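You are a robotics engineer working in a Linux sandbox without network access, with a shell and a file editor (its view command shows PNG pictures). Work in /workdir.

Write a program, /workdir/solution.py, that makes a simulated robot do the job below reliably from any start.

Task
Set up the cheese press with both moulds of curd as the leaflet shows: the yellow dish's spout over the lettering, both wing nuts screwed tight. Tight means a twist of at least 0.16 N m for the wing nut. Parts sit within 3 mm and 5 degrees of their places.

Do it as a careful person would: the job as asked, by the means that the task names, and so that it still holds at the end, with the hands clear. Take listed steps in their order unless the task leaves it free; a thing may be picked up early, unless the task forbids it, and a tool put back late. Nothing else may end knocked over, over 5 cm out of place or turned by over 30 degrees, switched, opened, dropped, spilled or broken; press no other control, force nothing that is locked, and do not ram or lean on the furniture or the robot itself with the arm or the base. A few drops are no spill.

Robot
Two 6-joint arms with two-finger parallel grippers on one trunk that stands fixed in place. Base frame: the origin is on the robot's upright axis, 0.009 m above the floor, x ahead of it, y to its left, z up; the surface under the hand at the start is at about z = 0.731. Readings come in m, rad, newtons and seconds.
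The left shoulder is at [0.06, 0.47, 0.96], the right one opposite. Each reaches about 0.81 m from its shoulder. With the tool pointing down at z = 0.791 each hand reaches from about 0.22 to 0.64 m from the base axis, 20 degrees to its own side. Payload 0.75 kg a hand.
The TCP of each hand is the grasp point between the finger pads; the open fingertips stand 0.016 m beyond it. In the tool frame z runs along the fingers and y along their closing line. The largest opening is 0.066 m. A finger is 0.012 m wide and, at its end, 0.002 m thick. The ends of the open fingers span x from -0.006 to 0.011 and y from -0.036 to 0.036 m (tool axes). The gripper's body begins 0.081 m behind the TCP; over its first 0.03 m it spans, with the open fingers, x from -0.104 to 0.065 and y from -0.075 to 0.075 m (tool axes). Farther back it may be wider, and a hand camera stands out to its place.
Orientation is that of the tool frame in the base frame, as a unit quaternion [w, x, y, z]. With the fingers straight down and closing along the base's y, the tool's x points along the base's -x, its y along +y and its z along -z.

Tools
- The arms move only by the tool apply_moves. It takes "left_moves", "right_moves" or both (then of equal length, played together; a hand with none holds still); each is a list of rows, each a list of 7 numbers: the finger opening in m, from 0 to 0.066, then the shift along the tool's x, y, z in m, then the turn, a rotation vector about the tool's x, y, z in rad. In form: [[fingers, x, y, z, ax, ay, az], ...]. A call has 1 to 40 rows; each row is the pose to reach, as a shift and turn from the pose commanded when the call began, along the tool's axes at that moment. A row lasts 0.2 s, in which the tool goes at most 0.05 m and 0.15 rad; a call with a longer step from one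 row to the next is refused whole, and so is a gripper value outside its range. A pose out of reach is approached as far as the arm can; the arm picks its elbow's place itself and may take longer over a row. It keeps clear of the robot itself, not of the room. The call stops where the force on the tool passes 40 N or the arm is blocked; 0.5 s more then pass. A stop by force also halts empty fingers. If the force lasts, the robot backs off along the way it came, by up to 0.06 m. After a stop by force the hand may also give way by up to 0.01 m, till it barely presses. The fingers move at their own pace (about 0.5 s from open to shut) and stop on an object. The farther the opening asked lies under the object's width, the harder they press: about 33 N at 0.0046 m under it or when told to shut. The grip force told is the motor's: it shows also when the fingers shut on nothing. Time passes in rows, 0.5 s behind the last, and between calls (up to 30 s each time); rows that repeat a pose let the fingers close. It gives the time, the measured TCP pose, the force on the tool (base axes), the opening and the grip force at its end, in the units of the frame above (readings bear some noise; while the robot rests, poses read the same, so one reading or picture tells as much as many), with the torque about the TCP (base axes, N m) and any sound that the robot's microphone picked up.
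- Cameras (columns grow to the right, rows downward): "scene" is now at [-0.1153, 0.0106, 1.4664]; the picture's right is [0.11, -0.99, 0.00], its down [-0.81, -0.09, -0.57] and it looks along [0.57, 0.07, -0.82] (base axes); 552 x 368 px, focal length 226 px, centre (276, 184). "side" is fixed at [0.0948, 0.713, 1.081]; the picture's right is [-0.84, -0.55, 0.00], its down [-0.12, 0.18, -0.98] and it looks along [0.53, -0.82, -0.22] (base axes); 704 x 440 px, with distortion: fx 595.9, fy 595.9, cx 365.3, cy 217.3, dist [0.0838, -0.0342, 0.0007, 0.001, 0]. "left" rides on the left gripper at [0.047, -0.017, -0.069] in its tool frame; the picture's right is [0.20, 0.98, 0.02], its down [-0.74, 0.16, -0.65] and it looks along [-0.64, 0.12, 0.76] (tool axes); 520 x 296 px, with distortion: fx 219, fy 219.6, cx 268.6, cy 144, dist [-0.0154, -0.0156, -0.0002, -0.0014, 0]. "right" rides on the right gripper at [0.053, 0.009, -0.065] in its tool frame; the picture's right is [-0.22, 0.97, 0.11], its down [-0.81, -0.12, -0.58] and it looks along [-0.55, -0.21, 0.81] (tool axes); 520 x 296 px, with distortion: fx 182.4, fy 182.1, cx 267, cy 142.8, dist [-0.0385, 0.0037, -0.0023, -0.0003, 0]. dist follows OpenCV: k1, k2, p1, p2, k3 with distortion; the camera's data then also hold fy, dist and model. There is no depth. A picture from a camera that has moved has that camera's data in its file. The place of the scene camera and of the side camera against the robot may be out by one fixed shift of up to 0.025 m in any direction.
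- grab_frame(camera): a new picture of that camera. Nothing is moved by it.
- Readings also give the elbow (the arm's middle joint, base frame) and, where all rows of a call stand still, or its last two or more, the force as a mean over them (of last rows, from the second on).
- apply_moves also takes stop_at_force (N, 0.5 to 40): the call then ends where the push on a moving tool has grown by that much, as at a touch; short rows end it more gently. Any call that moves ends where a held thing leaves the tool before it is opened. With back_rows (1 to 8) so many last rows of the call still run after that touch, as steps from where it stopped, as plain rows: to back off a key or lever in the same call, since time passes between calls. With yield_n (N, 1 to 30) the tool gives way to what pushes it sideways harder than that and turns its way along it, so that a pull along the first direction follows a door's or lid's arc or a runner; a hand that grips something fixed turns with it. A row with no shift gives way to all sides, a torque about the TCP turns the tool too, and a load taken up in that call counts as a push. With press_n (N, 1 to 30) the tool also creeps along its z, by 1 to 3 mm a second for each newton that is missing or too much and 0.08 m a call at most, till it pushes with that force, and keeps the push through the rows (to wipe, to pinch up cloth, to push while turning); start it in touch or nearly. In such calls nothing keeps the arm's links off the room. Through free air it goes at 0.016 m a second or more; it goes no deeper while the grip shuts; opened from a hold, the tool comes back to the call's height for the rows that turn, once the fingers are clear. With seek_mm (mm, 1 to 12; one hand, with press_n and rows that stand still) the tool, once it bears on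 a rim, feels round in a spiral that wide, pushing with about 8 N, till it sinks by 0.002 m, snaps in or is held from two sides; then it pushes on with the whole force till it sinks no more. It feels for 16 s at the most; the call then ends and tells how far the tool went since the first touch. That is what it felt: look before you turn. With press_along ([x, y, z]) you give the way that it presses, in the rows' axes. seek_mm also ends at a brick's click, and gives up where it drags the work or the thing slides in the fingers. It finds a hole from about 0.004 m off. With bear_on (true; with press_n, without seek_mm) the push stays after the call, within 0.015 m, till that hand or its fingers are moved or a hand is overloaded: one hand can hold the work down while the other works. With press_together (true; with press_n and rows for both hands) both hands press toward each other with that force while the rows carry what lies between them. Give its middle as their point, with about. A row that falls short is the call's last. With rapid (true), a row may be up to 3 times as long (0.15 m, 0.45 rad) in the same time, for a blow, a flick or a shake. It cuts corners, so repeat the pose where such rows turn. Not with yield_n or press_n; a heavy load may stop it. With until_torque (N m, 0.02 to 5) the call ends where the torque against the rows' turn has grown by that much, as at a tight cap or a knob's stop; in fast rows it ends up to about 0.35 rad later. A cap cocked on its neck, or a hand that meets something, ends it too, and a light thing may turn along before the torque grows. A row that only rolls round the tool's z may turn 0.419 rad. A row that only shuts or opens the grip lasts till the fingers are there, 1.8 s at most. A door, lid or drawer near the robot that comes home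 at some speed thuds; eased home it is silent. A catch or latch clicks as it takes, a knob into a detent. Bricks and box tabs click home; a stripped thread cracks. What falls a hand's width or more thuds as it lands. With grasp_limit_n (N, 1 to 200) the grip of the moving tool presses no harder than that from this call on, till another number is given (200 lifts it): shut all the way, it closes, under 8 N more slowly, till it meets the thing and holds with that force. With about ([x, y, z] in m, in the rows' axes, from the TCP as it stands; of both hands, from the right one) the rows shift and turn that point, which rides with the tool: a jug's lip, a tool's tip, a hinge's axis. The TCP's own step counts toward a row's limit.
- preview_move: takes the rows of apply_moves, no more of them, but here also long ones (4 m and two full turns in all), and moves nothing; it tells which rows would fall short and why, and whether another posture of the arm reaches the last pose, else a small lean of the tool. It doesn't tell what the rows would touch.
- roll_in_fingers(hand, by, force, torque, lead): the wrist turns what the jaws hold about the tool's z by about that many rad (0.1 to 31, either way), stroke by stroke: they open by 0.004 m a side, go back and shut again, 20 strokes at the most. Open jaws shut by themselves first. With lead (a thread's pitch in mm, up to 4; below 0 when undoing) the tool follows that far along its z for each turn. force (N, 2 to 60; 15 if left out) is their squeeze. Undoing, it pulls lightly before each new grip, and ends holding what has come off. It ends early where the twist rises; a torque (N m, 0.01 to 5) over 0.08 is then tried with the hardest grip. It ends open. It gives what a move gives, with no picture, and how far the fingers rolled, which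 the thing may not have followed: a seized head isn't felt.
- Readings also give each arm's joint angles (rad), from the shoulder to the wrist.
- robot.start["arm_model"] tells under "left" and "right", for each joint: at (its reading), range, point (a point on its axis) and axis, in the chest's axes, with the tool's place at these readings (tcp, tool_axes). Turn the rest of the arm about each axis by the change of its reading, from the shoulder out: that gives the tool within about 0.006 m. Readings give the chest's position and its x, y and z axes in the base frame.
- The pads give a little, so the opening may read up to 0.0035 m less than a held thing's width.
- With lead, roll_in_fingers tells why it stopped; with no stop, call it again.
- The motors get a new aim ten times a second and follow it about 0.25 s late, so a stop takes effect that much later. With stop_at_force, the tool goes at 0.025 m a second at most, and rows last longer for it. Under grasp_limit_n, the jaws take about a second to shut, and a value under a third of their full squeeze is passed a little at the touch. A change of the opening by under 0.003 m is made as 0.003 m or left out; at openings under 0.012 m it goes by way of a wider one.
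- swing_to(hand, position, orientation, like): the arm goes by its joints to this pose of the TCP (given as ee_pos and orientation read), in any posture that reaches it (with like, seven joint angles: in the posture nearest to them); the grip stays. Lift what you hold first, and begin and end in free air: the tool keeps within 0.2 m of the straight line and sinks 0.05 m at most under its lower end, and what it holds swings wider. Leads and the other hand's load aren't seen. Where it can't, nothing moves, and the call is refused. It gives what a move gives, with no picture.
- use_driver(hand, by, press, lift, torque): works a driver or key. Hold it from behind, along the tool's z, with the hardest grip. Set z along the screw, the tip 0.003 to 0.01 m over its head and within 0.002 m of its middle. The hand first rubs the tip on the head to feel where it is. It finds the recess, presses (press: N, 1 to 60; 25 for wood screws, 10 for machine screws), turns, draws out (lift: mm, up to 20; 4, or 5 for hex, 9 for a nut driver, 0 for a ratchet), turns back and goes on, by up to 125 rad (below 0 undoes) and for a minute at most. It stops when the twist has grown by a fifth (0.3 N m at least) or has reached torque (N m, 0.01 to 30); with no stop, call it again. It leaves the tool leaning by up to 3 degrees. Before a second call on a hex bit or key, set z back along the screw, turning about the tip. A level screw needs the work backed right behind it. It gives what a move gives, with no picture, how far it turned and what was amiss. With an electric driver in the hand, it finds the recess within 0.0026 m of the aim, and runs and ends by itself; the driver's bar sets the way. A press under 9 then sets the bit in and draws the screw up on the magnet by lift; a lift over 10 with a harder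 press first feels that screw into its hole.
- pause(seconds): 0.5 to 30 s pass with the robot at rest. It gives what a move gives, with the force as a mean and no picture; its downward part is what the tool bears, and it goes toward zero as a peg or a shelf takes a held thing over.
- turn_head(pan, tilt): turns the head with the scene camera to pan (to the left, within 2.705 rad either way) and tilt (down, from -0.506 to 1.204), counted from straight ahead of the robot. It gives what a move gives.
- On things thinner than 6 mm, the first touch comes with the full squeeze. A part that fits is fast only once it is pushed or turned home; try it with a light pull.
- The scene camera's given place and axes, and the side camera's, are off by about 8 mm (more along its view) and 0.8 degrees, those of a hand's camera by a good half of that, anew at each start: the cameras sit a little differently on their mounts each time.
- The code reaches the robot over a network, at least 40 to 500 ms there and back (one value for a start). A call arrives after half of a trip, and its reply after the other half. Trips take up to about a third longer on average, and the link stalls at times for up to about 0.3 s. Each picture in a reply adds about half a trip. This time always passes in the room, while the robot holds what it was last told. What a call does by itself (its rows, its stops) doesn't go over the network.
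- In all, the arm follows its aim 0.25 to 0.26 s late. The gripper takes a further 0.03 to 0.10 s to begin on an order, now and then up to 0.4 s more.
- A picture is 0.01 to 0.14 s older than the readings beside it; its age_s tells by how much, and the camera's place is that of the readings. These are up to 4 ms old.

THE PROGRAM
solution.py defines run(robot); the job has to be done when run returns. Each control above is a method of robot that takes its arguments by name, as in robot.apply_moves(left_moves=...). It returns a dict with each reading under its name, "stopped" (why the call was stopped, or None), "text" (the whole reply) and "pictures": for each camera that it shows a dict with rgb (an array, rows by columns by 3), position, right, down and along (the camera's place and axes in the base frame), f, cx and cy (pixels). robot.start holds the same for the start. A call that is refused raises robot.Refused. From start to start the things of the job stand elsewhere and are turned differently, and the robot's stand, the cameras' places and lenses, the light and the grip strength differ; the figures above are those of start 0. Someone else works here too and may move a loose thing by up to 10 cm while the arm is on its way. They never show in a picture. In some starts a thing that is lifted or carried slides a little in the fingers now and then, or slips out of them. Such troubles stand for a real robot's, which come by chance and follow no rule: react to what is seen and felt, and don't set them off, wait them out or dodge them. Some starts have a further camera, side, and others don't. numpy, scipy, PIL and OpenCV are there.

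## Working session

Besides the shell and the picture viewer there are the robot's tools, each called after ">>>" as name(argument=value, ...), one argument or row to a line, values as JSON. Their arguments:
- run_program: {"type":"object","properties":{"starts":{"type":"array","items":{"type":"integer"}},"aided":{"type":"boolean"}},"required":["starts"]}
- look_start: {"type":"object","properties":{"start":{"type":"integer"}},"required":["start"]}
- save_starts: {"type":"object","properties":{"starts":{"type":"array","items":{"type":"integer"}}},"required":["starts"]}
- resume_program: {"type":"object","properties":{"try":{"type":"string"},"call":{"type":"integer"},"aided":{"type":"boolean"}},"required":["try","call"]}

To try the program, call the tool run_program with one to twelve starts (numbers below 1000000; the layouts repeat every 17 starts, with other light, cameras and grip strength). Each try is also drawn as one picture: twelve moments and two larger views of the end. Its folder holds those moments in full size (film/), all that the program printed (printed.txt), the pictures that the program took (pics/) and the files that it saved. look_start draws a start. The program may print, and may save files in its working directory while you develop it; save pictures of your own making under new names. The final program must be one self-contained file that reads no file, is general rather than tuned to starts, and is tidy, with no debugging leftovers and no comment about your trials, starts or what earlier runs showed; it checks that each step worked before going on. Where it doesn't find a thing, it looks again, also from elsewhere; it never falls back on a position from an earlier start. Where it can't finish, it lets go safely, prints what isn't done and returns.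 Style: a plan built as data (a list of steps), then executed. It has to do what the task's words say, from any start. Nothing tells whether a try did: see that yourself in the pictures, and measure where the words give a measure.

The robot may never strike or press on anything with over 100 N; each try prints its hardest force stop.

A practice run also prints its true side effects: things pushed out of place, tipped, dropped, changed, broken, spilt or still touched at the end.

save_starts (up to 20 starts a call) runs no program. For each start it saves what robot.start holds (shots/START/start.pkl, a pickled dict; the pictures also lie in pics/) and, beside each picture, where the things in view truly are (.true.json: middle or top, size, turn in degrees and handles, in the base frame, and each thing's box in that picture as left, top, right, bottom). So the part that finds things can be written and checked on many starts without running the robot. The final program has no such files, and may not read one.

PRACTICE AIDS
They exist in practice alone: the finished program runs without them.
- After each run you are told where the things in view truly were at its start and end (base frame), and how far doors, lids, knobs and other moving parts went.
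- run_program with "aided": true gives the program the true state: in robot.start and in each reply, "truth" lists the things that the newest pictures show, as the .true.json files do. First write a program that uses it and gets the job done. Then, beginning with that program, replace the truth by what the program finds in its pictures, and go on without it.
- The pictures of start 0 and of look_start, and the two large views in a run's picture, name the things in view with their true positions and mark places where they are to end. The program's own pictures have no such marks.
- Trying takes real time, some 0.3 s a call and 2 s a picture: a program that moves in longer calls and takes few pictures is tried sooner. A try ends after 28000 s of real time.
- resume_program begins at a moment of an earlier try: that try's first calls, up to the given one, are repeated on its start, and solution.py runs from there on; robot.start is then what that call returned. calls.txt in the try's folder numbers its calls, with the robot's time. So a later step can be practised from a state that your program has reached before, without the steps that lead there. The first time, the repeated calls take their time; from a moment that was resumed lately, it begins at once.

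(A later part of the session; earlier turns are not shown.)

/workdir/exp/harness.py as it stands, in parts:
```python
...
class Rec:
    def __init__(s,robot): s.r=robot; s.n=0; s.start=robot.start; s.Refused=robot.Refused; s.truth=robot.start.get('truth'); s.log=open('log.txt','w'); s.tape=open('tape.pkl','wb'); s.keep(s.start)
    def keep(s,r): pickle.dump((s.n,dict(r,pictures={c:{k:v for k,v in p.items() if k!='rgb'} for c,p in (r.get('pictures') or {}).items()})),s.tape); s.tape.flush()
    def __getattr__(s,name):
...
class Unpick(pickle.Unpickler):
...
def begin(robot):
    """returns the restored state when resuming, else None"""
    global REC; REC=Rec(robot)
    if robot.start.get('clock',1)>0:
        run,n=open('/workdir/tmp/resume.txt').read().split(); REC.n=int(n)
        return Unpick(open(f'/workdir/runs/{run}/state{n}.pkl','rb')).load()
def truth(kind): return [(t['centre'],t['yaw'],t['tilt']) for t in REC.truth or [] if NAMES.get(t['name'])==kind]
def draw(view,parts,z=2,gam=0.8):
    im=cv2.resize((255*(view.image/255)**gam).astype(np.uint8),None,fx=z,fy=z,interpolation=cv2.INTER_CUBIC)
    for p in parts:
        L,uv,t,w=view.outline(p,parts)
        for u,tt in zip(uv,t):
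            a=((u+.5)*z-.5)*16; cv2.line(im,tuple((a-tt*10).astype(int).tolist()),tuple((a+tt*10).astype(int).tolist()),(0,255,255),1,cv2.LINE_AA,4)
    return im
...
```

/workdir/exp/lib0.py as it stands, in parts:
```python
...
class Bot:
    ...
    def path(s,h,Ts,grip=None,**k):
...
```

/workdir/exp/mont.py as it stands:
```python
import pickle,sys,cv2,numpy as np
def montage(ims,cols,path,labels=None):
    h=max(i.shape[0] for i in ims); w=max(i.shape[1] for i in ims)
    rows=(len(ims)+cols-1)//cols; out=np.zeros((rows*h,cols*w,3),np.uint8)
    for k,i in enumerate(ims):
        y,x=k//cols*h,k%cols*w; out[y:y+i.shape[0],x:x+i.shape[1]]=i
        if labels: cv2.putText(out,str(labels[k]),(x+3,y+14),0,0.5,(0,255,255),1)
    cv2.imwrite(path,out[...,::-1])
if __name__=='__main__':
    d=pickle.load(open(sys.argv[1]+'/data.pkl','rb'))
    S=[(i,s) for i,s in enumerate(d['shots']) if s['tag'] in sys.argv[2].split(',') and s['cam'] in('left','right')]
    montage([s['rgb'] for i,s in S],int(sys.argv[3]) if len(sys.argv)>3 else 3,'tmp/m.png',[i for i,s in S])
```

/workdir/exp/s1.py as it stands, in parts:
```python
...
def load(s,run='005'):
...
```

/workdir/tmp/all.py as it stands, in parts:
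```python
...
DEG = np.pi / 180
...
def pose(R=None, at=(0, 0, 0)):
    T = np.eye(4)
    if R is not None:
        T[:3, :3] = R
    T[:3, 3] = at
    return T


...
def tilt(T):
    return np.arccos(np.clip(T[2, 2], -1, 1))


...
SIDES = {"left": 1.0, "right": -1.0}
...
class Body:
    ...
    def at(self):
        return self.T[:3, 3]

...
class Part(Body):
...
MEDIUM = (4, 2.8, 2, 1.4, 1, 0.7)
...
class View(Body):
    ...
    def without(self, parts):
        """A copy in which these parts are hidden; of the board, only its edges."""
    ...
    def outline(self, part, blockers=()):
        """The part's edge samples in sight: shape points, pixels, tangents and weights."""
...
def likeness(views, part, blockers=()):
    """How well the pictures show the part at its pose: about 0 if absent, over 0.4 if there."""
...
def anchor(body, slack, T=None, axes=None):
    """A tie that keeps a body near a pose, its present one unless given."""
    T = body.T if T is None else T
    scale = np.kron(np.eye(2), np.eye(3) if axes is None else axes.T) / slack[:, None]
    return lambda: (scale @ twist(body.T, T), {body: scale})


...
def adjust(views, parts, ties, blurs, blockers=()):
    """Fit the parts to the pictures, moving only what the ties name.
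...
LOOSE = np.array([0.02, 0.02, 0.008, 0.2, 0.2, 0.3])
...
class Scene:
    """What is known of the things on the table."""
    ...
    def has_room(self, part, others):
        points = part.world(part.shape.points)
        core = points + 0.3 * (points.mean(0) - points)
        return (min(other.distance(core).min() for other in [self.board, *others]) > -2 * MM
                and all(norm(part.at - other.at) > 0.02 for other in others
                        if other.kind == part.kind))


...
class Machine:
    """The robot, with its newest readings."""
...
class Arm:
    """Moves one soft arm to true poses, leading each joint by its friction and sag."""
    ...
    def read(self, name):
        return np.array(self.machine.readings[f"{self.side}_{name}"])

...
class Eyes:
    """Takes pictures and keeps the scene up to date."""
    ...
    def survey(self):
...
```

>>> run_program(
  starts=[3,6,7,8,11,12,13,14],
  aided=true,
)

```text
start 3: the program ran to its end; ended at 66 s after 56 calls; force stops 0; side effects: none; picture: runs/014_start3/film.png
truly, at the start (base frame, m): whey dish middle [0.357, 0.319, 0.765], turned -50.0 degrees; filled curd mould middle [0.524, -0.333, 0.787], turned -51.0 degrees; wooden follower middle [0.479, -0.21, 0.777], turned -52.0 degrees; filled curd mould middle [0.572, 0.43, 0.787], turned -51.0 degrees; wooden follower middle [0.484, 0.418, 0.777], turned -70.0 degrees; press beam middle [0.611, 0.025, 0.763], turned 110.0 degrees; wing nut middle [0.649, -0.158, 0.765], turned 106.0 degrees; wing nut middle [0.636, -0.303, 0.765], turned 155.0 degrees; cheese press base middle [0.483, 0.023, 0.836], turned -84.0 degrees; press parts board middle [0.521, 0.026, 0.752], turned -84.0 degrees
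truly, at the end (base frame, m): whey dish middle [0.357, 0.319, 0.765], turned -50.0 degrees; filled curd mould middle [0.524, -0.333, 0.787], turned -51.0 degrees; wooden follower middle [0.479, -0.21, 0.777], turned -52.0 degrees; filled curd mould middle [0.572, 0.43, 0.787], turned -51.0 degrees; wooden follower middle [0.484, 0.418, 0.777], turned -70.0 degrees; press beam middle [0.611, 0.025, 0.763], turned 110.0 degrees; wing nut middle [0.649, -0.158, 0.765], turned 106.0 degrees; wing nut middle [0.636, -0.303, 0.765], turned 155.0 degrees
checkpoint 56
[('base', [481.0, 20.0, 836.0]), ('dish', [355.0, 317.0, 764.0]), ('beam', [609.0, 22.0, 762.0]), ('mould', [572.0, 427.0, 786.0]), ('mould', [520.0, -336.0, 786.0]), ('follower', [476.0, -213.0, 777.0]), ('follower', [484.0, 415.0, 777.0]), ('nut', [646.0, -161.0, 764.0]), ('nut', [632.0, -306.0, 764.0])]

start 6: the program ran to its end; ended at 69 s after 56 calls; force stops 0; side effects: none; picture: runs/014_start6/film.png
truly, at the start (base frame, m): whey dish middle [0.446, 0.293, 0.763], turned -67.0 degrees; filled curd mould middle [0.467, -0.259, 0.785], turned 34.0 degrees; wooden follower middle [0.437, 0.079, 0.775], turned -167.0 degrees; filled curd mould middle [0.482, -0.488, 0.785], turned 145.0 degrees; wooden follower middle [0.649, 0.253, 0.775], turned -148.0 degrees; press beam middle [0.658, -0.099, 0.761], turned 87.0 degrees; wing nut middle [0.61, -0.302, 0.763], turned 16.0 degrees; wing nut middle [0.544, -0.374, 0.763], turned -35.0 degrees; cheese press base middle [0.512, -0.085, 0.834], turned -90.0 degrees; press parts board middle [0.55, -0.085, 0.75], turned -90.0 degrees; tile parts board middle [0.405, -0.085, 0.649], turned -90.0 degrees
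truly, at the end (base frame, m): whey dish middle [0.446, 0.293, 0.763], turned -67.0 degrees; filled curd mould middle [0.467, -0.259, 0.785], turned 34.0 degrees; wooden follower middle [0.437, 0.079, 0.775], turned -167.0 degrees; filled curd mould middle [0.482, -0.488, 0.785], turned 145.0 degrees; wooden follower middle [0.649, 0.253, 0.775], turned -148.0 degrees; press beam middle [0.658, -0.099, 0.761], turned 87.0 degrees; wing nut middle [0.61, -0.302, 0.763], turned 16.0 degrees; wing nut middle [0.544, -0.374, 0.763], turned -35.0 degrees
checkpoint 56
[('base', [513.0, -78.0, 836.0]), ('dish', [445.0, 300.0, 764.0]), ('beam', [658.0, -91.0, 762.0]), ('mould', [486.0, -480.0, 786.0]), ('mould', [468.0, -252.0, 786.0]), ('follower', [437.0, 85.0, 777.0]), ('follower', [648.0, 261.0, 777.0]), ('nut', [612.0, -294.0, 764.0]), ('nut', [547.0, -366.0, 765.0])]

start 7: the program ran to its end; ended at 69 s after 56 calls; force stops 0; side effects: none; picture: runs/014_start7/film.png
truly, at the start (base frame, m): whey dish middle [0.434, 0.298, 0.77], turned -47.0 degrees; filled curd mould middle [0.421, -0.198, 0.792], turned -142.0 degrees; wooden follower middle [0.472, -0.315, 0.782], turned -44.0 degrees; filled curd mould middle [0.623, 0.399, 0.792], turned -23.0 degrees; wooden follower middle [0.6, 0.306, 0.782], turned -61.0 degrees; press beam middle [0.632, 0.011, 0.768], turned 85.0 degrees; wing nut middle [0.563, -0.142, 0.77], turned 159.0 degrees; wing nut middle [0.626, -0.231, 0.77], turned -73.0 degrees; cheese press base middle [0.508, 0.007, 0.842], turned -91.0 degrees; press parts board middle [0.547, 0.006, 0.756], turned -91.0 degrees; oak tile frame middle [0.365, 0.01, 0.665], turned -91.0 degrees; tile parts board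 middle [0.402, 0.01, 0.655], turned -91.0 degrees
truly, at the end (base frame, m): whey dish middle [0.434, 0.298, 0.77], turned -47.0 degrees; filled curd mould middle [0.421, -0.198, 0.792], turned -142.0 degrees; wooden follower middle [0.472, -0.315, 0.782], turned -44.0 degrees; filled curd mould middle [0.623, 0.399, 0.792], turned -23.0 degrees; wooden follower middle [0.6, 0.306, 0.782], turned -61.0 degrees; press beam middle [0.632, 0.011, 0.768], turned 85.0 degrees; wing nut middle [0.563, -0.142, 0.77], turned 159.0 degrees; wing nut middle [0.626, -0.231, 0.77], turned -73.0 degrees
checkpoint 56
[('base', [504.0, 14.0, 843.0]), ('dish', [426.0, 304.0, 771.0]), ('beam', [628.0, 20.0, 769.0]), ('mould', [419.0, -191.0, 793.0]), ('mould', [615.0, 408.0, 793.0]), ('follower', [471.0, -307.0, 783.0]), ('follower', [593.0, 314.0, 783.0]), ('nut', [625.0, -222.0, 771.0]), ('nut', [560.0, -134.0, 771.0])]

start 8: the program ran to its end; ended at 69 s after 56 calls; force stops 0; side effects: none; picture: runs/014_start8/film.png
truly, at the start (base frame, m): whey dish middle [0.44, 0.193, 0.773], turned 77.0 degrees; filled curd mould middle [0.428, -0.281, 0.796], turned -56.0 degrees; wooden follower middle [0.69, 0.211, 0.786], turned -147.0 degrees; filled curd mould middle [0.421, -0.443, 0.796], turned 94.0 degrees; wooden follower middle [0.639, 0.353, 0.786], turned 103.0 degrees; press beam middle [0.644, -0.035, 0.771], turned 80.0 degrees; wing nut middle [0.608, -0.298, 0.773], turned -67.0 degrees; wing nut middle [0.601, -0.49, 0.773], turned -98.0 degrees; cheese press base middle [0.506, -0.074, 0.848], turned -91.0 degrees; press parts board middle [0.546, -0.075, 0.759], turned -91.0 degrees
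truly, at the end (base frame, m): whey dish middle [0.44, 0.193, 0.773], turned 77.0 degrees; filled curd mould middle [0.428, -0.281, 0.796], turned -56.0 degrees; wooden follower middle [0.69, 0.211, 0.786], turned -147.0 degrees; filled curd mould middle [0.421, -0.443, 0.796], turned 94.0 degrees; wooden follower middle [0.639, 0.353, 0.786], turned 103.0 degrees; press beam middle [0.644, -0.035, 0.771], turned 80.0 degrees; wing nut middle [0.608, -0.298, 0.773], turned -67.0 degrees; wing nut middle [0.601, -0.49, 0.773], turned -98.0 degrees
checkpoint 56
[('base', [502.0, -73.0, 850.0]), ('dish', [434.0, 194.0, 775.0]), ('beam', [639.0, -33.0, 772.0]), ('mould', [425.0, -280.0, 798.0]), ('follower', [685.0, 214.0, 788.0]), ('follower', [632.0, 356.0, 788.0]), ('nut', [605.0, -295.0, 775.0]), ('nut', [599.0, -487.0, 775.0])]

start 11: the program ran to its end; ended at 60 s after 56 calls; force stops 0; side effects: none; picture: runs/014_start11/film.png
truly, at the start (base frame, m): whey dish middle [0.479, 0.184, 0.756], turned -125.0 degrees; filled curd mould middle [0.676, 0.128, 0.778], turned -14.0 degrees; wooden follower middle [0.679, 0.204, 0.768], turned 23.0 degrees; filled curd mould middle [0.369, -0.491, 0.778], turned 145.0 degrees; wooden follower middle [0.477, -0.341, 0.768], turned -26.0 degrees; press beam middle [0.637, -0.167, 0.754], turned 85.0 degrees; wing nut middle [0.567, -0.326, 0.756], turned 51.0 degrees; wing nut middle [0.499, -0.493, 0.756], turned -63.0 degrees; cheese press base middle [0.495, -0.159, 0.827], turned -94.0 degrees; press parts board middle [0.533, -0.162, 0.743], turned -94.0 degrees
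truly, at the end (base frame, m): whey dish middle [0.479, 0.184, 0.756], turned -125.0 degrees; filled curd mould middle [0.676, 0.128, 0.778], turned -14.0 degrees; wooden follower middle [0.679, 0.204, 0.768], turned 23.0 degrees; filled curd mould middle [0.369, -0.491, 0.778], turned 145.0 degrees; wooden follower middle [0.477, -0.341, 0.768], turned -26.0 degrees; press beam middle [0.637, -0.167, 0.754], turned 85.0 degrees; wing nut middle [0.567, -0.326, 0.756], turned 51.0 degrees; wing nut middle [0.499, -0.493, 0.756], turned -63.0 degrees
checkpoint 56
[('base', [493.0, -162.0, 828.0]), ('dish', [480.0, 181.0, 756.0]), ('beam', [634.0, -171.0, 754.0]), ('mould', [365.0, -492.0, 778.0]), ('mould', [676.0, 123.0, 778.0]), ('follower', [474.0, -343.0, 769.0]), ('follower', [681.0, 200.0, 769.0]), ('nut', [564.0, -329.0, 756.0]), ('nut', [494.0, -494.0, 756.0])]

start 12: the program ran to its end; ended at 63 s after 56 calls; force stops 0; side effects: none; picture: runs/014_start12/film.png
truly, at the start (base frame, m): whey dish middle [0.392, 0.23, 0.755], turned 178.0 degrees; filled curd mould middle [0.642, 0.235, 0.778], turned 70.0 degrees; wooden follower middle [0.427, -0.362, 0.768], turned -41.0 degrees; filled curd mould middle [0.516, 0.302, 0.778], turned -140.0 degrees; wooden follower middle [0.388, -0.225, 0.768], turned -165.0 degrees; press beam middle [0.617, -0.076, 0.753], turned 99.0 degrees; wing nut middle [0.64, -0.245, 0.755], turned -58.0 degrees; wing nut middle [0.509, -0.4, 0.755], turned -154.0 degrees; cheese press base middle [0.48, -0.054, 0.83], turned -90.0 degrees
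truly, at the end (base frame, m): whey dish middle [0.392, 0.23, 0.755], turned 178.0 degrees; filled curd mould middle [0.642, 0.235, 0.778], turned 70.0 degrees; wooden follower middle [0.427, -0.362, 0.768], turned -41.0 degrees; filled curd mould middle [0.516, 0.302, 0.778], turned -140.0 degrees; wooden follower middle [0.388, -0.225, 0.768], turned -165.0 degrees; press beam middle [0.617, -0.076, 0.753], turned 99.0 degrees; wing nut middle [0.64, -0.245, 0.755], turned -58.0 degrees; wing nut middle [0.509, -0.4, 0.755], turned -154.0 degrees
checkpoint 56
[('base', [480.0, -58.0, 832.0]), ('dish', [395.0, 226.0, 756.0]), ('beam', [616.0, -81.0, 754.0]), ('mould', [645.0, 229.0, 780.0]), ('mould', [520.0, 297.0, 780.0]), ('follower', [423.0, -365.0, 770.0]), ('follower', [386.0, -228.0, 770.0]), ('nut', [504.0, -404.0, 757.0]), ('nut', [637.0, -251.0, 757.0])]

start 13: the program ran to its end; ended at 71 s after 56 calls; force stops 0; side effects: none; picture: runs/014_start13/film.png
truly, at the start (base frame, m): whey dish middle [0.388, 0.114, 0.764], turned -149.0 degrees; filled curd mould middle [0.441, -0.329, 0.789], turned -147.0 degrees; wooden follower middle [0.651, 0.1, 0.779], turned -21.0 degrees; filled curd mould middle [0.5, -0.495, 0.789], turned 154.0 degrees; wooden follower middle [0.555, 0.127, 0.779], turned 46.0 degrees; press beam middle [0.619, -0.122, 0.764], turned 90.0 degrees; wing nut middle [0.533, -0.321, 0.766], turned 23.0 degrees; wing nut middle [0.597, -0.509, 0.766], turned -63.0 degrees; cheese press base middle [0.507, -0.134, 0.841], turned -92.0 degrees; press parts board middle [0.547, -0.136, 0.752], turned -92.0 degrees; oak tile frame middle [0.362, -0.128, 0.661], turned -92.0 degrees; tile parts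 board middle [0.402, -0.129, 0.651], turned -92.0 degrees
truly, at the end (base frame, m): whey dish middle [0.388, 0.114, 0.764], turned -149.0 degrees; filled curd mould middle [0.441, -0.329, 0.789], turned -147.0 degrees; wooden follower middle [0.651, 0.1, 0.779], turned -21.0 degrees; filled curd mould middle [0.5, -0.495, 0.789], turned 154.0 degrees; wooden follower middle [0.555, 0.127, 0.779], turned 46.0 degrees; press beam middle [0.619, -0.122, 0.764], turned 90.0 degrees; wing nut middle [0.533, -0.321, 0.766], turned 23.0 degrees; wing nut middle [0.597, -0.509, 0.766], turned -63.0 degrees
checkpoint 56
[('base', [506.0, -132.0, 841.0]), ('dish', [385.0, 116.0, 763.0]), ('beam', [617.0, -119.0, 764.0]), ('mould', [441.0, -326.0, 789.0]), ('mould', [501.0, -492.0, 789.0]), ('follower', [552.0, 130.0, 779.0]), ('follower', [648.0, 103.0, 779.0]), ('nut', [533.0, -318.0, 766.0]), ('nut', [599.0, -506.0, 766.0])]

start 14: the program ran to its end; ended at 60 s after 56 calls; force stops 0; side effects: none; picture: runs/014_start14/film.png
truly, at the start (base frame, m): whey dish middle [0.397, 0.149, 0.754], turned -13.0 degrees; filled curd mould middle [0.547, 0.264, 0.777], turned -149.0 degrees; wooden follower middle [0.475, -0.329, 0.767], turned -59.0 degrees; filled curd mould middle [0.386, -0.521, 0.777], turned -166.0 degrees; wooden follower middle [0.67, 0.205, 0.767], turned 118.0 degrees; press beam middle [0.635, -0.134, 0.752], turned 93.0 degrees; wing nut middle [0.634, -0.33, 0.754], turned 60.0 degrees; wing nut middle [0.56, -0.529, 0.754], turned 178.0 degrees; cheese press base middle [0.488, -0.158, 0.829], turned -89.0 degrees; press parts board middle [0.527, -0.157, 0.74], turned -89.0 degrees
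truly, at the end (base frame, m): whey dish middle [0.397, 0.149, 0.754], turned -13.0 degrees; filled curd mould middle [0.547, 0.264, 0.777], turned -149.0 degrees; wooden follower middle [0.475, -0.329, 0.767], turned -59.0 degrees; filled curd mould middle [0.386, -0.521, 0.777], turned -166.0 degrees; wooden follower middle [0.67, 0.205, 0.767], turned 118.0 degrees; press beam middle [0.635, -0.134, 0.752], turned 93.0 degrees; wing nut middle [0.634, -0.33, 0.754], turned 60.0 degrees; wing nut middle [0.56, -0.529, 0.754], turned 178.0 degrees
checkpoint 56
[('base', [484.0, -160.0, 830.0]), ('dish', [394.0, 147.0, 755.0]), ('beam', [631.0, -136.0, 752.0]), ('mould', [545.0, 262.0, 778.0]), ('follower', [470.0, -330.0, 768.0]), ('follower', [668.0, 203.0, 768.0]), ('nut', [554.0, -530.0, 755.0]), ('nut', [629.0, -332.0, 755.0])]
```

```bash
cd /workdir && ls runs/014_start8/pics | grep png | tr '\n' ' '; cat >> exp/dev.py <<'E'
exec(open('/workdir/exp/harness.py').read().split('def draw')[0])
np.set_printoptions(precision=2)
class Replay:
    class Refused(Exception): pass
    def __init__(s,run):
        s.dir=glob.glob('/workdir/runs/'+run)[0]; f=open(s.dir+'/tape.pkl','rb'); s.tape={}
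        while True:
            try: n,r=pickle.load(f); s.tape[n]=r
            except EOFError: break
        s.n=s.n0=min(s.tape); s.start=s.tape[s.n]
        files=sorted((f for f in glob.glob(s.dir+'/pics/*.png') if not os.path.basename(f).startswith('000_')),key=lambda f:int(os.path.basename(f).split('_')[0]))
        shots=[n for n in sorted(s.tape) if n>s.n0 and s.tape[n]['pictures']]; s.files=dict(zip(shots,files[-len(shots):]))
    def reply(s,n):
        r=s.tape[n]
        return dict(r,pictures={c:dict(p,rgb=cv2.imread(s.files[n])[...,::-1]) for c,p in r['pictures'].items()}) if n in s.files else r
    def __getattr__(s,name):
        def f(**k): s.n+=1; return s.reply(s.n)
        return f
def restore(run,n):
    global REC; REC=Replay(run); REC.n=n; return Unpick(open(f'{REC.dir}/state{n}.pkl','rb')).load()
E
cat > exp/s7.py <<'E'
from dev import *
old=Scene.search; ims=[]
def search(self,kind,views,area,known):
    r=old(self,kind,views,area,known)
    if kind=='mould':
        print([(p.at*1e3,likeness(views,p,known)) for p in r])
        for t in TR:
            p=Part('mould',pose(None,(*t,self.board.at[2])),self.gauge); adjust(views,[p],[anchor(p,LOOSE)],MEDIUM); print('  true',p.at*1e3,likeness(views,p,known),tilt(p.T)/DEG,self.has_room(p,known))
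            ims.extend(draw(v.without([self.board,self.leaflet,*known]),[p]) for v in views[1:] if len(v.outline(p)[0])>8)
    return r
Scene.search=search
for run,TR in(('014_start8',[(.418,-.442)]),('014_start14',[(.381,-.522)])):
    m=Machine(Replay(run)); e=Eyes(m,[Arm(m,h) for h in SIDES]); e.survey()
montage([cv2.resize(i,None,fx=.6,fy=.6) for i in ims],4,'/workdir/tmp/m.png')
E
cd exp; python s7.py
```

```text
000_left.png 000_right.png 000_scene.png 000_side.png 007_scene.png 010_left.png 014_left.png 017_left.png 021_left.png 024_left.png 028_left.png 031_left.png 035_left.png 040_right.png 044_right.png 047_right.png 051_right.png 054_right.png 058_right.png 061_right.png 065_right.png [(array([ 425.68, -279.13,  763.24]), 0.6535233074962236)]
  true [ 420.63 -441.54  764.05] 0.6637685881870073 1.4669189639032776 True
[(array([545.21, 261.6 , 745.76]), 0.7075606746822193)]
  true [ 382.65 -523.99  744.64] 0.7007365719988133 2.1076197699356864 True
```

View /workdir/tmp/m.png

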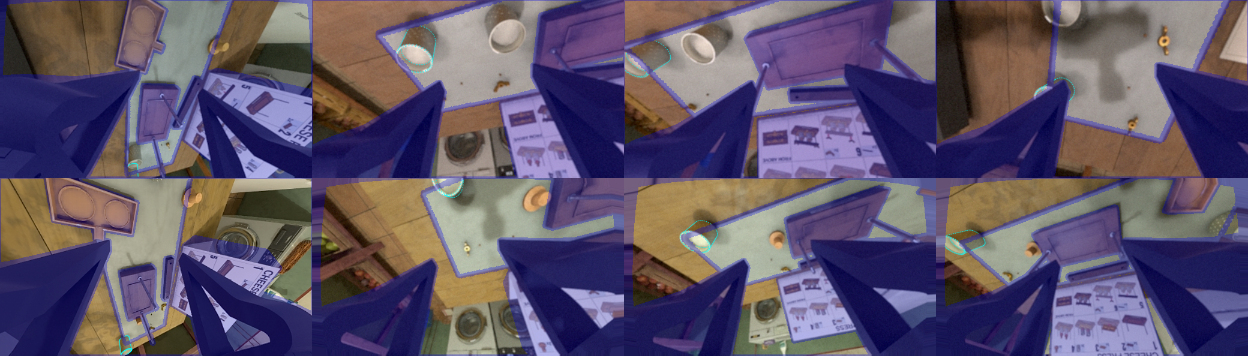

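```bash
cd /workdir && ls && wc -l src/*.py exp/*.py && cat src/00_geometry.py src/10_shapes.py
```

```text
build.py
exp
pics
runs
shots
solution.py
src
start0
tmp
   210 src/00_geometry.py
   225 src/10_shapes.py
   279 src/20_vision.py
   222 src/30_scene.py
   109 src/40_arm.py
   148 src/45_planning.py
    70 src/50_eyes.py
    45 exp/b1.py
    27 exp/b2.py
     8 exp/d1.py
    51 exp/dev.py
    34 exp/e1.py
     9 exp/e2.py
    17 exp/e3.py
    18 exp/e4.py
     3 exp/e5.py
    21 exp/e6.py
    41 exp/f1.py
    41 exp/harness.py
    27 exp/k1.py
    31 exp/k2.py
    19 exp/k3.py
    76 exp/lib0.py
    12 exp/mont.py
    32 exp/p1.py
    13 exp/p2.py
    36 exp/s1.py
    21 exp/s2.py
    17 exp/s3.py
    21 exp/s4.py
    20 exp/s5.py
    13 exp/s6.py
    14 exp/s7.py
     9 exp/v.py
   180 exp/vis0.py
  2119 total
"""Set up the cheese press: dish, two moulds, two followers, beam, two wing nuts.

The robot photographs the table, fits edge models of the parts to the pictures and
calibrates both arms against them. Then it builds the plan as a list of steps and
executes it, looking before each grasp and checking the outcome of each step.
Poses are 4 x 4 matrices in the base frame; lengths are in metres unless marked MM.
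"""
from copy import copy
from dataclasses import dataclass
from functools import cached_property
from itertools import product

import cv2
import numpy as np
from scipy.ndimage import uniform_filter1d
from scipy.spatial.transform import Rotation

MM = 1e-3
DEG = np.pi / 180
UP = np.array([0.0, 0.0, 1.0])


class Setback(Exception):
    """Something did not work out; the step may be tried again."""


# ------------------------------------------------------------------ geometry

def rot(vector):
    return cv2.Rodrigues(np.array(vector, float))[0]


def rotvec(R):
    return Rotation.from_matrix(R).as_rotvec()


def rx(angle):
    return rot([angle, 0, 0])


def ry(angle):
    return rot([0, angle, 0])


def rz(angle):
    return rot([0, 0, angle])


def norm(vectors):
    return np.linalg.norm(vectors, axis=-1)


def unit(vector):
    return np.asarray(vector, float) / max(norm(vector), 1e-12)


def wrap(angle, period=2 * np.pi):
    return (angle + period / 2) % period - period / 2


def pose(R=None, at=(0, 0, 0)):
    T = np.eye(4)
    if R is not None:
        T[:3, :3] = R
    T[:3, 3] = at
    return T


def inv(T):
    return pose(T[:3, :3].T, -T[:3, :3].T @ T[:3, 3])


def apply(T, points):
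    return np.asarray(points) @ T[:3, :3].T + T[:3, 3]


def shifted(T, shift):
    return pose(T[:3, :3], T[:3, 3] + shift)


def turned(T, R, pivot):
    return pose(R, pivot - R @ pivot) @ T


def twist(start, end):
    """Shift and rotation vector, in base axes, that take one pose to another."""
    return np.r_[end[:3, 3] - start[:3, 3], rotvec(end[:3, :3] @ start[:3, :3].T)]


def twisted(T, change):
    return pose(rot(change[3:]) @ T[:3, :3], T[:3, 3] + change[:3])


def heading(T):
    return np.arctan2(T[1, 0], T[0, 0])


def tilt(T):
    return np.arccos(np.clip(T[2, 2], -1, 1))


def righted(T):
    """The rotation of a pose after the least turn that stands its z upright."""
    return rot(unit(np.cross(T[:3, 2], UP)) * tilt(T)) @ T[:3, :3]


# ---------------------------------------------------------------- kinematics

SIDES = {"left": 1.0, "right": -1.0}
UPPER_ARM = np.array([0.06, 0.0, 0.3])
FOREARM, HAND = 0.3, 0.1998
JOINT_LOW = np.array([-2.0, -1.0, 0.36, -2.4, 0.2, -3.0])
JOINT_HIGH = np.array([2.0, 1.2, 2.8, 2.4, 2.17, 3.0])
FINGERS_DOWN = ry(np.pi)
OPEN = 0.066


def leeway(q):
    """How far joint readings stay from the limits of their use; negative if beyond."""
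    return np.nan_to_num(np.minimum(q - JOINT_LOW, JOINT_HIGH - q).min(-1), nan=-1)


class Linkage:
    """One arm's kinematics, as its motors read it and as it truly stands.

    The errors are six joint offsets, the shift (3) and tilt (2) of the shoulder,
    and the shift (3) and turn (3) of the fingers against the wrist.
    """

    SPREAD = np.r_[0.03, 0.03, 0.03, 0.06, 0.05, 0.06, [0.004] * 3, [0.005] * 2,
                   [0.001] * 3, [0.006] * 3]
    size = len(SPREAD)

    def __init__(self, side):
        self.shoulder = np.array([0.06, 0.47 * SIDES[side], 0.96])
        self.signs = np.array([-SIDES[side], 1, 1, -SIDES[side], 1, -SIDES[side]])
        self.errors = np.zeros(self.size)

    def nudge(self, change):
        self.errors = self.errors + change

    def chain(self, q):
        """Joint axes, a point on each of them, and the tool's pose."""
        waist = rz(q[0])
        elbow = self.shoulder + waist @ ry(q[1]) @ UPPER_ARM
        forearm = waist @ ry(q[1] + q[2]) @ rz(q[3])
        wrist = elbow + FOREARM * forearm[:, 2]
        tool = forearm @ ry(q[4]) @ rz(q[5])
        axes = np.array([UP, waist[:, 1], waist[:, 1], forearm[:, 2], forearm[:, 1], tool[:, 2]])
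        points = np.array([self.shoulder, self.shoulder, elbow, wrist, wrist, wrist])
        return axes, points, pose(tool, wrist + HAND * tool[:, 2])

    def read_pose(self, q):
        return self.chain(q)[2]

    def seat(self):
        leaning = turned(np.eye(4), rot([*self.errors[9:11], 0]), self.shoulder)
        return shifted(leaning, self.errors[6:9])

    def flange(self):
        return pose(rot(self.errors[14:]), self.errors[11:14])

    def true_pose(self, q, reading=None):
        """The tool's pose; the pose reading, if given, refines the coarser joint readings."""
        T = self.seat() @ self.read_pose(q + self.errors[:6])
        if reading is not None:
            T = T @ inv(self.read_pose(q)) @ reading
        return T @ self.flange()

    def sensitivity(self, q, point):
        """How a frame that rides on the tool at this point moves with each error."""
        axes, points, tool = self.chain(q + self.errors[:6])

        def turns(axes, pivots):
            return np.c_[np.cross(axes, point - pivots), axes]

        def slides(axes):
            return np.c_[axes, 0 * axes]

        return np.vstack([turns(axes, points), slides(np.eye(3)),
                          turns(np.eye(3)[:2], self.shoulder), slides(tool[:3, :3].T),
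                          turns(tool[:3, :3].T, tool[:3, 3])]).T

    def solve(self, T):
        """Joint readings that truly put the tool at each pose; NaN where none reach it."""
        T = inv(self.seat()) @ T @ inv(self.flange())
        x, y, z = (T[..., :3, 3] - HAND * T[..., :3, 2] - self.shoulder).T
        reach, upper = np.sqrt(x * x + y * y + z * z), norm(UPPER_ARM)
        cosine = (reach ** 2 - upper ** 2 - FOREARM ** 2) / (2 * upper * FOREARM)
        elbow = np.arccos(np.where(np.abs(cosine) < 1, cosine, np.nan))
        pitch = np.arccos(z / reach) - np.arcsin(FOREARM * np.sin(elbow) / reach)
        waist, bend = np.arctan2(y, x), np.arctan2(UPPER_ARM[0], UPPER_ARM[2])
        ahead, left, up = (T[..., row, :3].T for row in range(3))
        ahead, left = (np.cos(waist) * ahead + np.sin(waist) * left,
                       np.cos(waist) * left - np.sin(waist) * ahead)
        ahead, up = (np.cos(pitch + elbow) * ahead - np.sin(pitch + elbow) * up,
                     np.cos(pitch + elbow) * up + np.sin(pitch + elbow) * ahead)
        q = [waist, pitch - bend, elbow + bend, np.arctan2(left[2], ahead[2]),
             np.arccos(np.clip(up[2], -1, 1)), np.arctan2(up[1], -up[0])]
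        return np.array(q).T - self.errors[:6]

    def bearing(self, point):
        return np.arctan2(point[1] - self.shoulder[1], point[0] - self.shoulder[0])

    def reaching(self, point, lean=0.0, roll=0.0, aside=0.0):
        """Tool pose at a point, leaning outward and aside, and rolled about itself."""
        return pose(rz(self.bearing(point)) @ ry(-lean) @ rx(aside) @ rz(roll) @ FINGERS_DOWN,
                    point)


# -------------------------------------------------------------------- shapes

class Shape:
    """A part at full size: solids that hide and collide, and edges that show in pictures.

    The builder methods take millimetres.
    """

    def __init__(self, spacing):
        self.spacing = spacing
        self.points, self.tangents = np.zeros((0, 3)), np.zeros((0, 3))
        self.flanks = np.zeros((0, 6))
        self.solids = []

    def add_edge(self, points, tangents):
        self.points = np.vstack([self.points, points * MM])
        self.tangents = np.vstack([self.tangents, tangents * MM])

    def steps(self, length, least=1):
        count = max(least, round(length / self.spacing))
        return (np.arange(count) + 0.5) / count

    def lines(self, *corners):
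        corners = np.array(corners, float)
        for start, end in zip(corners, corners[1:]):
            t = self.steps(norm(end - start))[:, None]
            self.add_edge(start + t * (end - start), np.ones_like(t) * (end - start) / len(t))
        return self

    def frame(self, x, y, z):
        return self.lines((-x, -y, z), (x, -y, z), (x, y, z), (-x, y, z), (-x, -y, z))

    def circle(self, x, z, radius):
        a = 2 * np.pi * self.steps(2 * np.pi * radius, 12)
        self.add_edge(np.c_[x + radius * np.cos(a), radius * np.sin(a), z + 0 * a],
                      np.c_[-np.sin(a), np.cos(a), 0 * a] * 2 * np.pi * radius / len(a))
        return self

    def flank(self, x, low, high, radius, top_radius=None):
        """The two outlines of an upright cylinder, which depend on where it is seen from."""
        t = self.steps(high - low, 3)
        radii = radius + t * ((top_radius or radius) - radius)
        rows = np.c_[x + 0 * t, 0 * t, low + t * (high - low), radii, (high - low) / len(t) + 0 * t]
        for side in (-1, 1):
            self.flanks = np.vstack([self.flanks, np.c_[rows * MM, side + 0 * t]])
        return self

    def block(self, low, high, hollow=False, round_=False):
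        low, high = np.array(low) * MM, np.array(high) * MM
        self.solids.append(((low + high) / 2, (high - low) / 2, hollow, round_))
        return self

    def rod(self, x, low, high, radius, hollow=False):
        return self.block((x - radius, -radius, low), (x + radius, radius, high), hollow, True)

    def brick(self, x, y, z):
        for corner in ((-x, -y), (x, -y), (x, y), (-x, y)):
            self.lines((*corner, 0), (*corner, z))
        return self.block((-x, -y, 0), (x, y, z)).frame(x, y, 0).frame(x, y, z)

    @cached_property
    def radius(self):
        return norm(self.points).max()

    def edges(self, eye):
        centre, radius, step, side = self.flanks[:, :3], *self.flanks[:, 3:].T
        toward = eye[:2] - centre[:, :2]
        outside = norm(toward) > radius
        a = (np.arctan2(toward[:, 1], toward[:, 0])
             + side * np.arccos(radius / np.maximum(norm(toward), radius)))
        points = centre + radius[:, None] * np.c_[np.cos(a), np.sin(a), 0 * a]
        return (np.vstack([self.points, points]),
                np.vstack([self.tangents, np.outer(step * outside, UP)]))

    def thickness(self, eye, points):
        """Length of solid on each line of sight."""
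        rays = points - eye + 1e-12
        flat = (rays[:, :2] ** 2).sum(1)
        total = np.zeros(len(points))
        for centre, half, hollow, round_ in self.solids:
            origin = eye - centre
            ends = (-half - origin) / rays, (half - origin) / rays
            enter, leave = np.minimum(*ends).max(1), np.maximum(*ends).min(1)
            if round_:
                middle = -rays[:, :2] @ origin[:2] / flat
                chord = middle ** 2 - (origin[:2] @ origin[:2] - half[0] ** 2) / flat
                chord = np.sqrt(np.maximum(chord, 0))
                enter, leave = np.maximum(enter, middle - chord), np.minimum(leave, middle + chord)
            inside = np.maximum(np.minimum(leave, 1) - np.maximum(enter, 0), 0)
            total += -inside if hollow else inside
        return total * norm(rays)

    def distance(self, points):
        """Signed distance of points from the solid."""
        total = np.full(len(points), np.inf)
        for centre, half, hollow, round_ in self.solids:
            gaps = np.abs(points - centre) - half
            if round_:
                gaps = np.c_[norm(points[:, :2] - centre[:2]) - half[0], gaps[:, 2]]
            if hollow:
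                gaps[:, -1] = centre[2] - half[2] - points[:, 2]
            distance = norm(np.maximum(gaps, 0)) + np.minimum(gaps.max(1), 0)
            total = np.maximum(total, -distance) if hollow else np.minimum(total, distance)
        return total


BOARD = (450, 149.6, 12)
DECK, STUD_X, STUD_TOP = 32, 108, 173
DISH_FLOOR, RING_X = 3, 42.6
CURD_TOP, MOULD_TOP, FOLLOWER_TOP, BEAM_TOP, HUB_TOP = 48, 69.6, 49.4, 19.6, 10.6


def base_shape():
    shape = Shape(6).brick(129.5, 64.6, DECK).frame(88.3, 46.1, DECK + 1)
    for x in (-STUD_X, STUD_X):
        shape.rod(x, DECK, STUD_TOP, 3.8).flank(x, DECK + 8, STUD_TOP, 3.8).circle(x, STUD_TOP, 3.8)
    return shape


def dish_shape():
    shape = Shape(5).brick(85, 42.5, 23).block((-82, -39.5, DISH_FLOOR), (82, 39.5, 23), True)
    shape.frame(82, 39.5, 23).block((-11, -72, 4), (11, -42.5, 16))
    for side in (-1, 1):
        shape.circle(side * RING_X, DISH_FLOOR + 1, 32.2)
        shape.lines((side * 11, -72, 16), (side * 11, -42.5, 16))
    return shape.lines((-11, -72, 6), (11, -72, 6))


def mould_shape():
    shape = Shape(5).rod(0, 0, MOULD_TOP, 29).rod(0, CURD_TOP, MOULD_TOP, 27, True)
    shape.circle(0, 0, 29).flank(0, 0, MOULD_TOP - 3, 29).circle(0, CURD_TOP, 26.8)
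    return shape.circle(0, MOULD_TOP - 0.6, 29.7).circle(0, MOULD_TOP, 27.2)


def follower_shape():
    shape = Shape(4).rod(0, 0, 11.7, 25.8).rod(0, 11.7, FOLLOWER_TOP, 12.5)
    shape.circle(0, 0, 25.8).circle(0, 11.7, 25.8).flank(0, 0, 11.7, 25.8).circle(0, 11.7, 12.5)
    return shape.circle(0, FOLLOWER_TOP, 12.5).flank(0, 11.7, FOLLOWER_TOP, 12.5)


def beam_shape():
    shape = Shape(4).brick(128, 15.9, BEAM_TOP)
    for x in (-STUD_X, STUD_X):
        shape.rod(x, 0, BEAM_TOP, 4.8, True).circle(x, BEAM_TOP, 4.8)
    return shape


def nut_shape():
    shape = Shape(2.5).rod(0, 0, 4, 9.8).rod(0, 4, HUB_TOP, 8.8).rod(0, 0, HUB_TOP, 4.1, True)
    shape.circle(0, 0, 10.4).circle(0, HUB_TOP, 8.8).circle(0, HUB_TOP, 4.1)
    wing = ((10.5, 1), (25, 11), (26, 18), (23.5, 23.5), (17.5, 23.5), (8, 11))
    for side in (-1, 1):
        for x, z in ((12, 9), (16.5, 13), (21, 18)):
            shape.block((side * x - 4, -1.8, z - 5), (side * x + 4, 1.8, z + 5))
        for y in (-1.8, 1.8):
            shape.lines(*[(side * x, y, z) for x, z in wing])
    return shape.flank(0, 0, HUB_TOP, 10.4, 8.8)


SHAPES = {
    "board": Shape(10).block(-np.array(BOARD), (*BOARD[:2], 0)).frame(*BOARD[:2], 0),
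    "base": base_shape(), "dish": dish_shape(), "mould": mould_shape(),
    "follower": follower_shape(), "beam": beam_shape(), "nut": nut_shape(),
    "leaflet": Shape(10).block((-210, -152, -170), (210, 152, 0)).frame(210, 152, 0),
    "finger": Shape(3).lines((8.2, 2.4, 16), (15.5, 18, -20))
                      .lines((8.2, 0, 16), (-1.4, 0, 16), (-21.4, 5.4, -40)),
}

# Cross-sections of one finger in tool axes: z, least x, greatest x, inner y, outer y.
FINGER = MM * np.array([
    (16, -1.5, 8.2, 0, 2.4), (-20, -14.3, 16, 3.5, 18), (-30, -18, 18.5, 4.5, 22.5),
    (-42, -22, 25, 5.6, 27), (-50, -25, 28, 6.4, 28), (-58, -26, 27, 7, 28),
    (-66, -20, 19, 8, 30), (-82, -20, 19, 8, 36)])


class Gauge:
    """The size of this press against the shapes, common to all of its parts."""

    size = 1

    def __init__(self, scale):
        self.scale = scale

    def nudge(self, change):
        self.scale += change[0]


class Body:
    """Something whose pose is estimated."""

    size = 6

    def __init__(self, T):
        self.T = T

    @property
    def at(self):
        return self.T[:3, 3]

    def nudge(self, change):
        self.T = twisted(self.T, change)


class Part(Body):
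    def __init__(self, kind, T, gauge):
        super().__init__(T)
        self.kind, self.shape, self.gauge = kind, SHAPES[kind], gauge

    def posed(self, T):
        return Part(self.kind, T, self.gauge)

    def local(self, points):
        return apply(inv(self.T), points) / self.gauge.scale

    def world(self, points):
        return apply(self.T, np.asarray(points) * self.gauge.scale)

    def distance(self, points):
        return self.shape.distance(self.local(points)) * self.gauge.scale

    def spot(self, x, y, z):
        """The point at these millimetres of the shape."""
        return self.world(np.array([x, y, z]) * MM)
```

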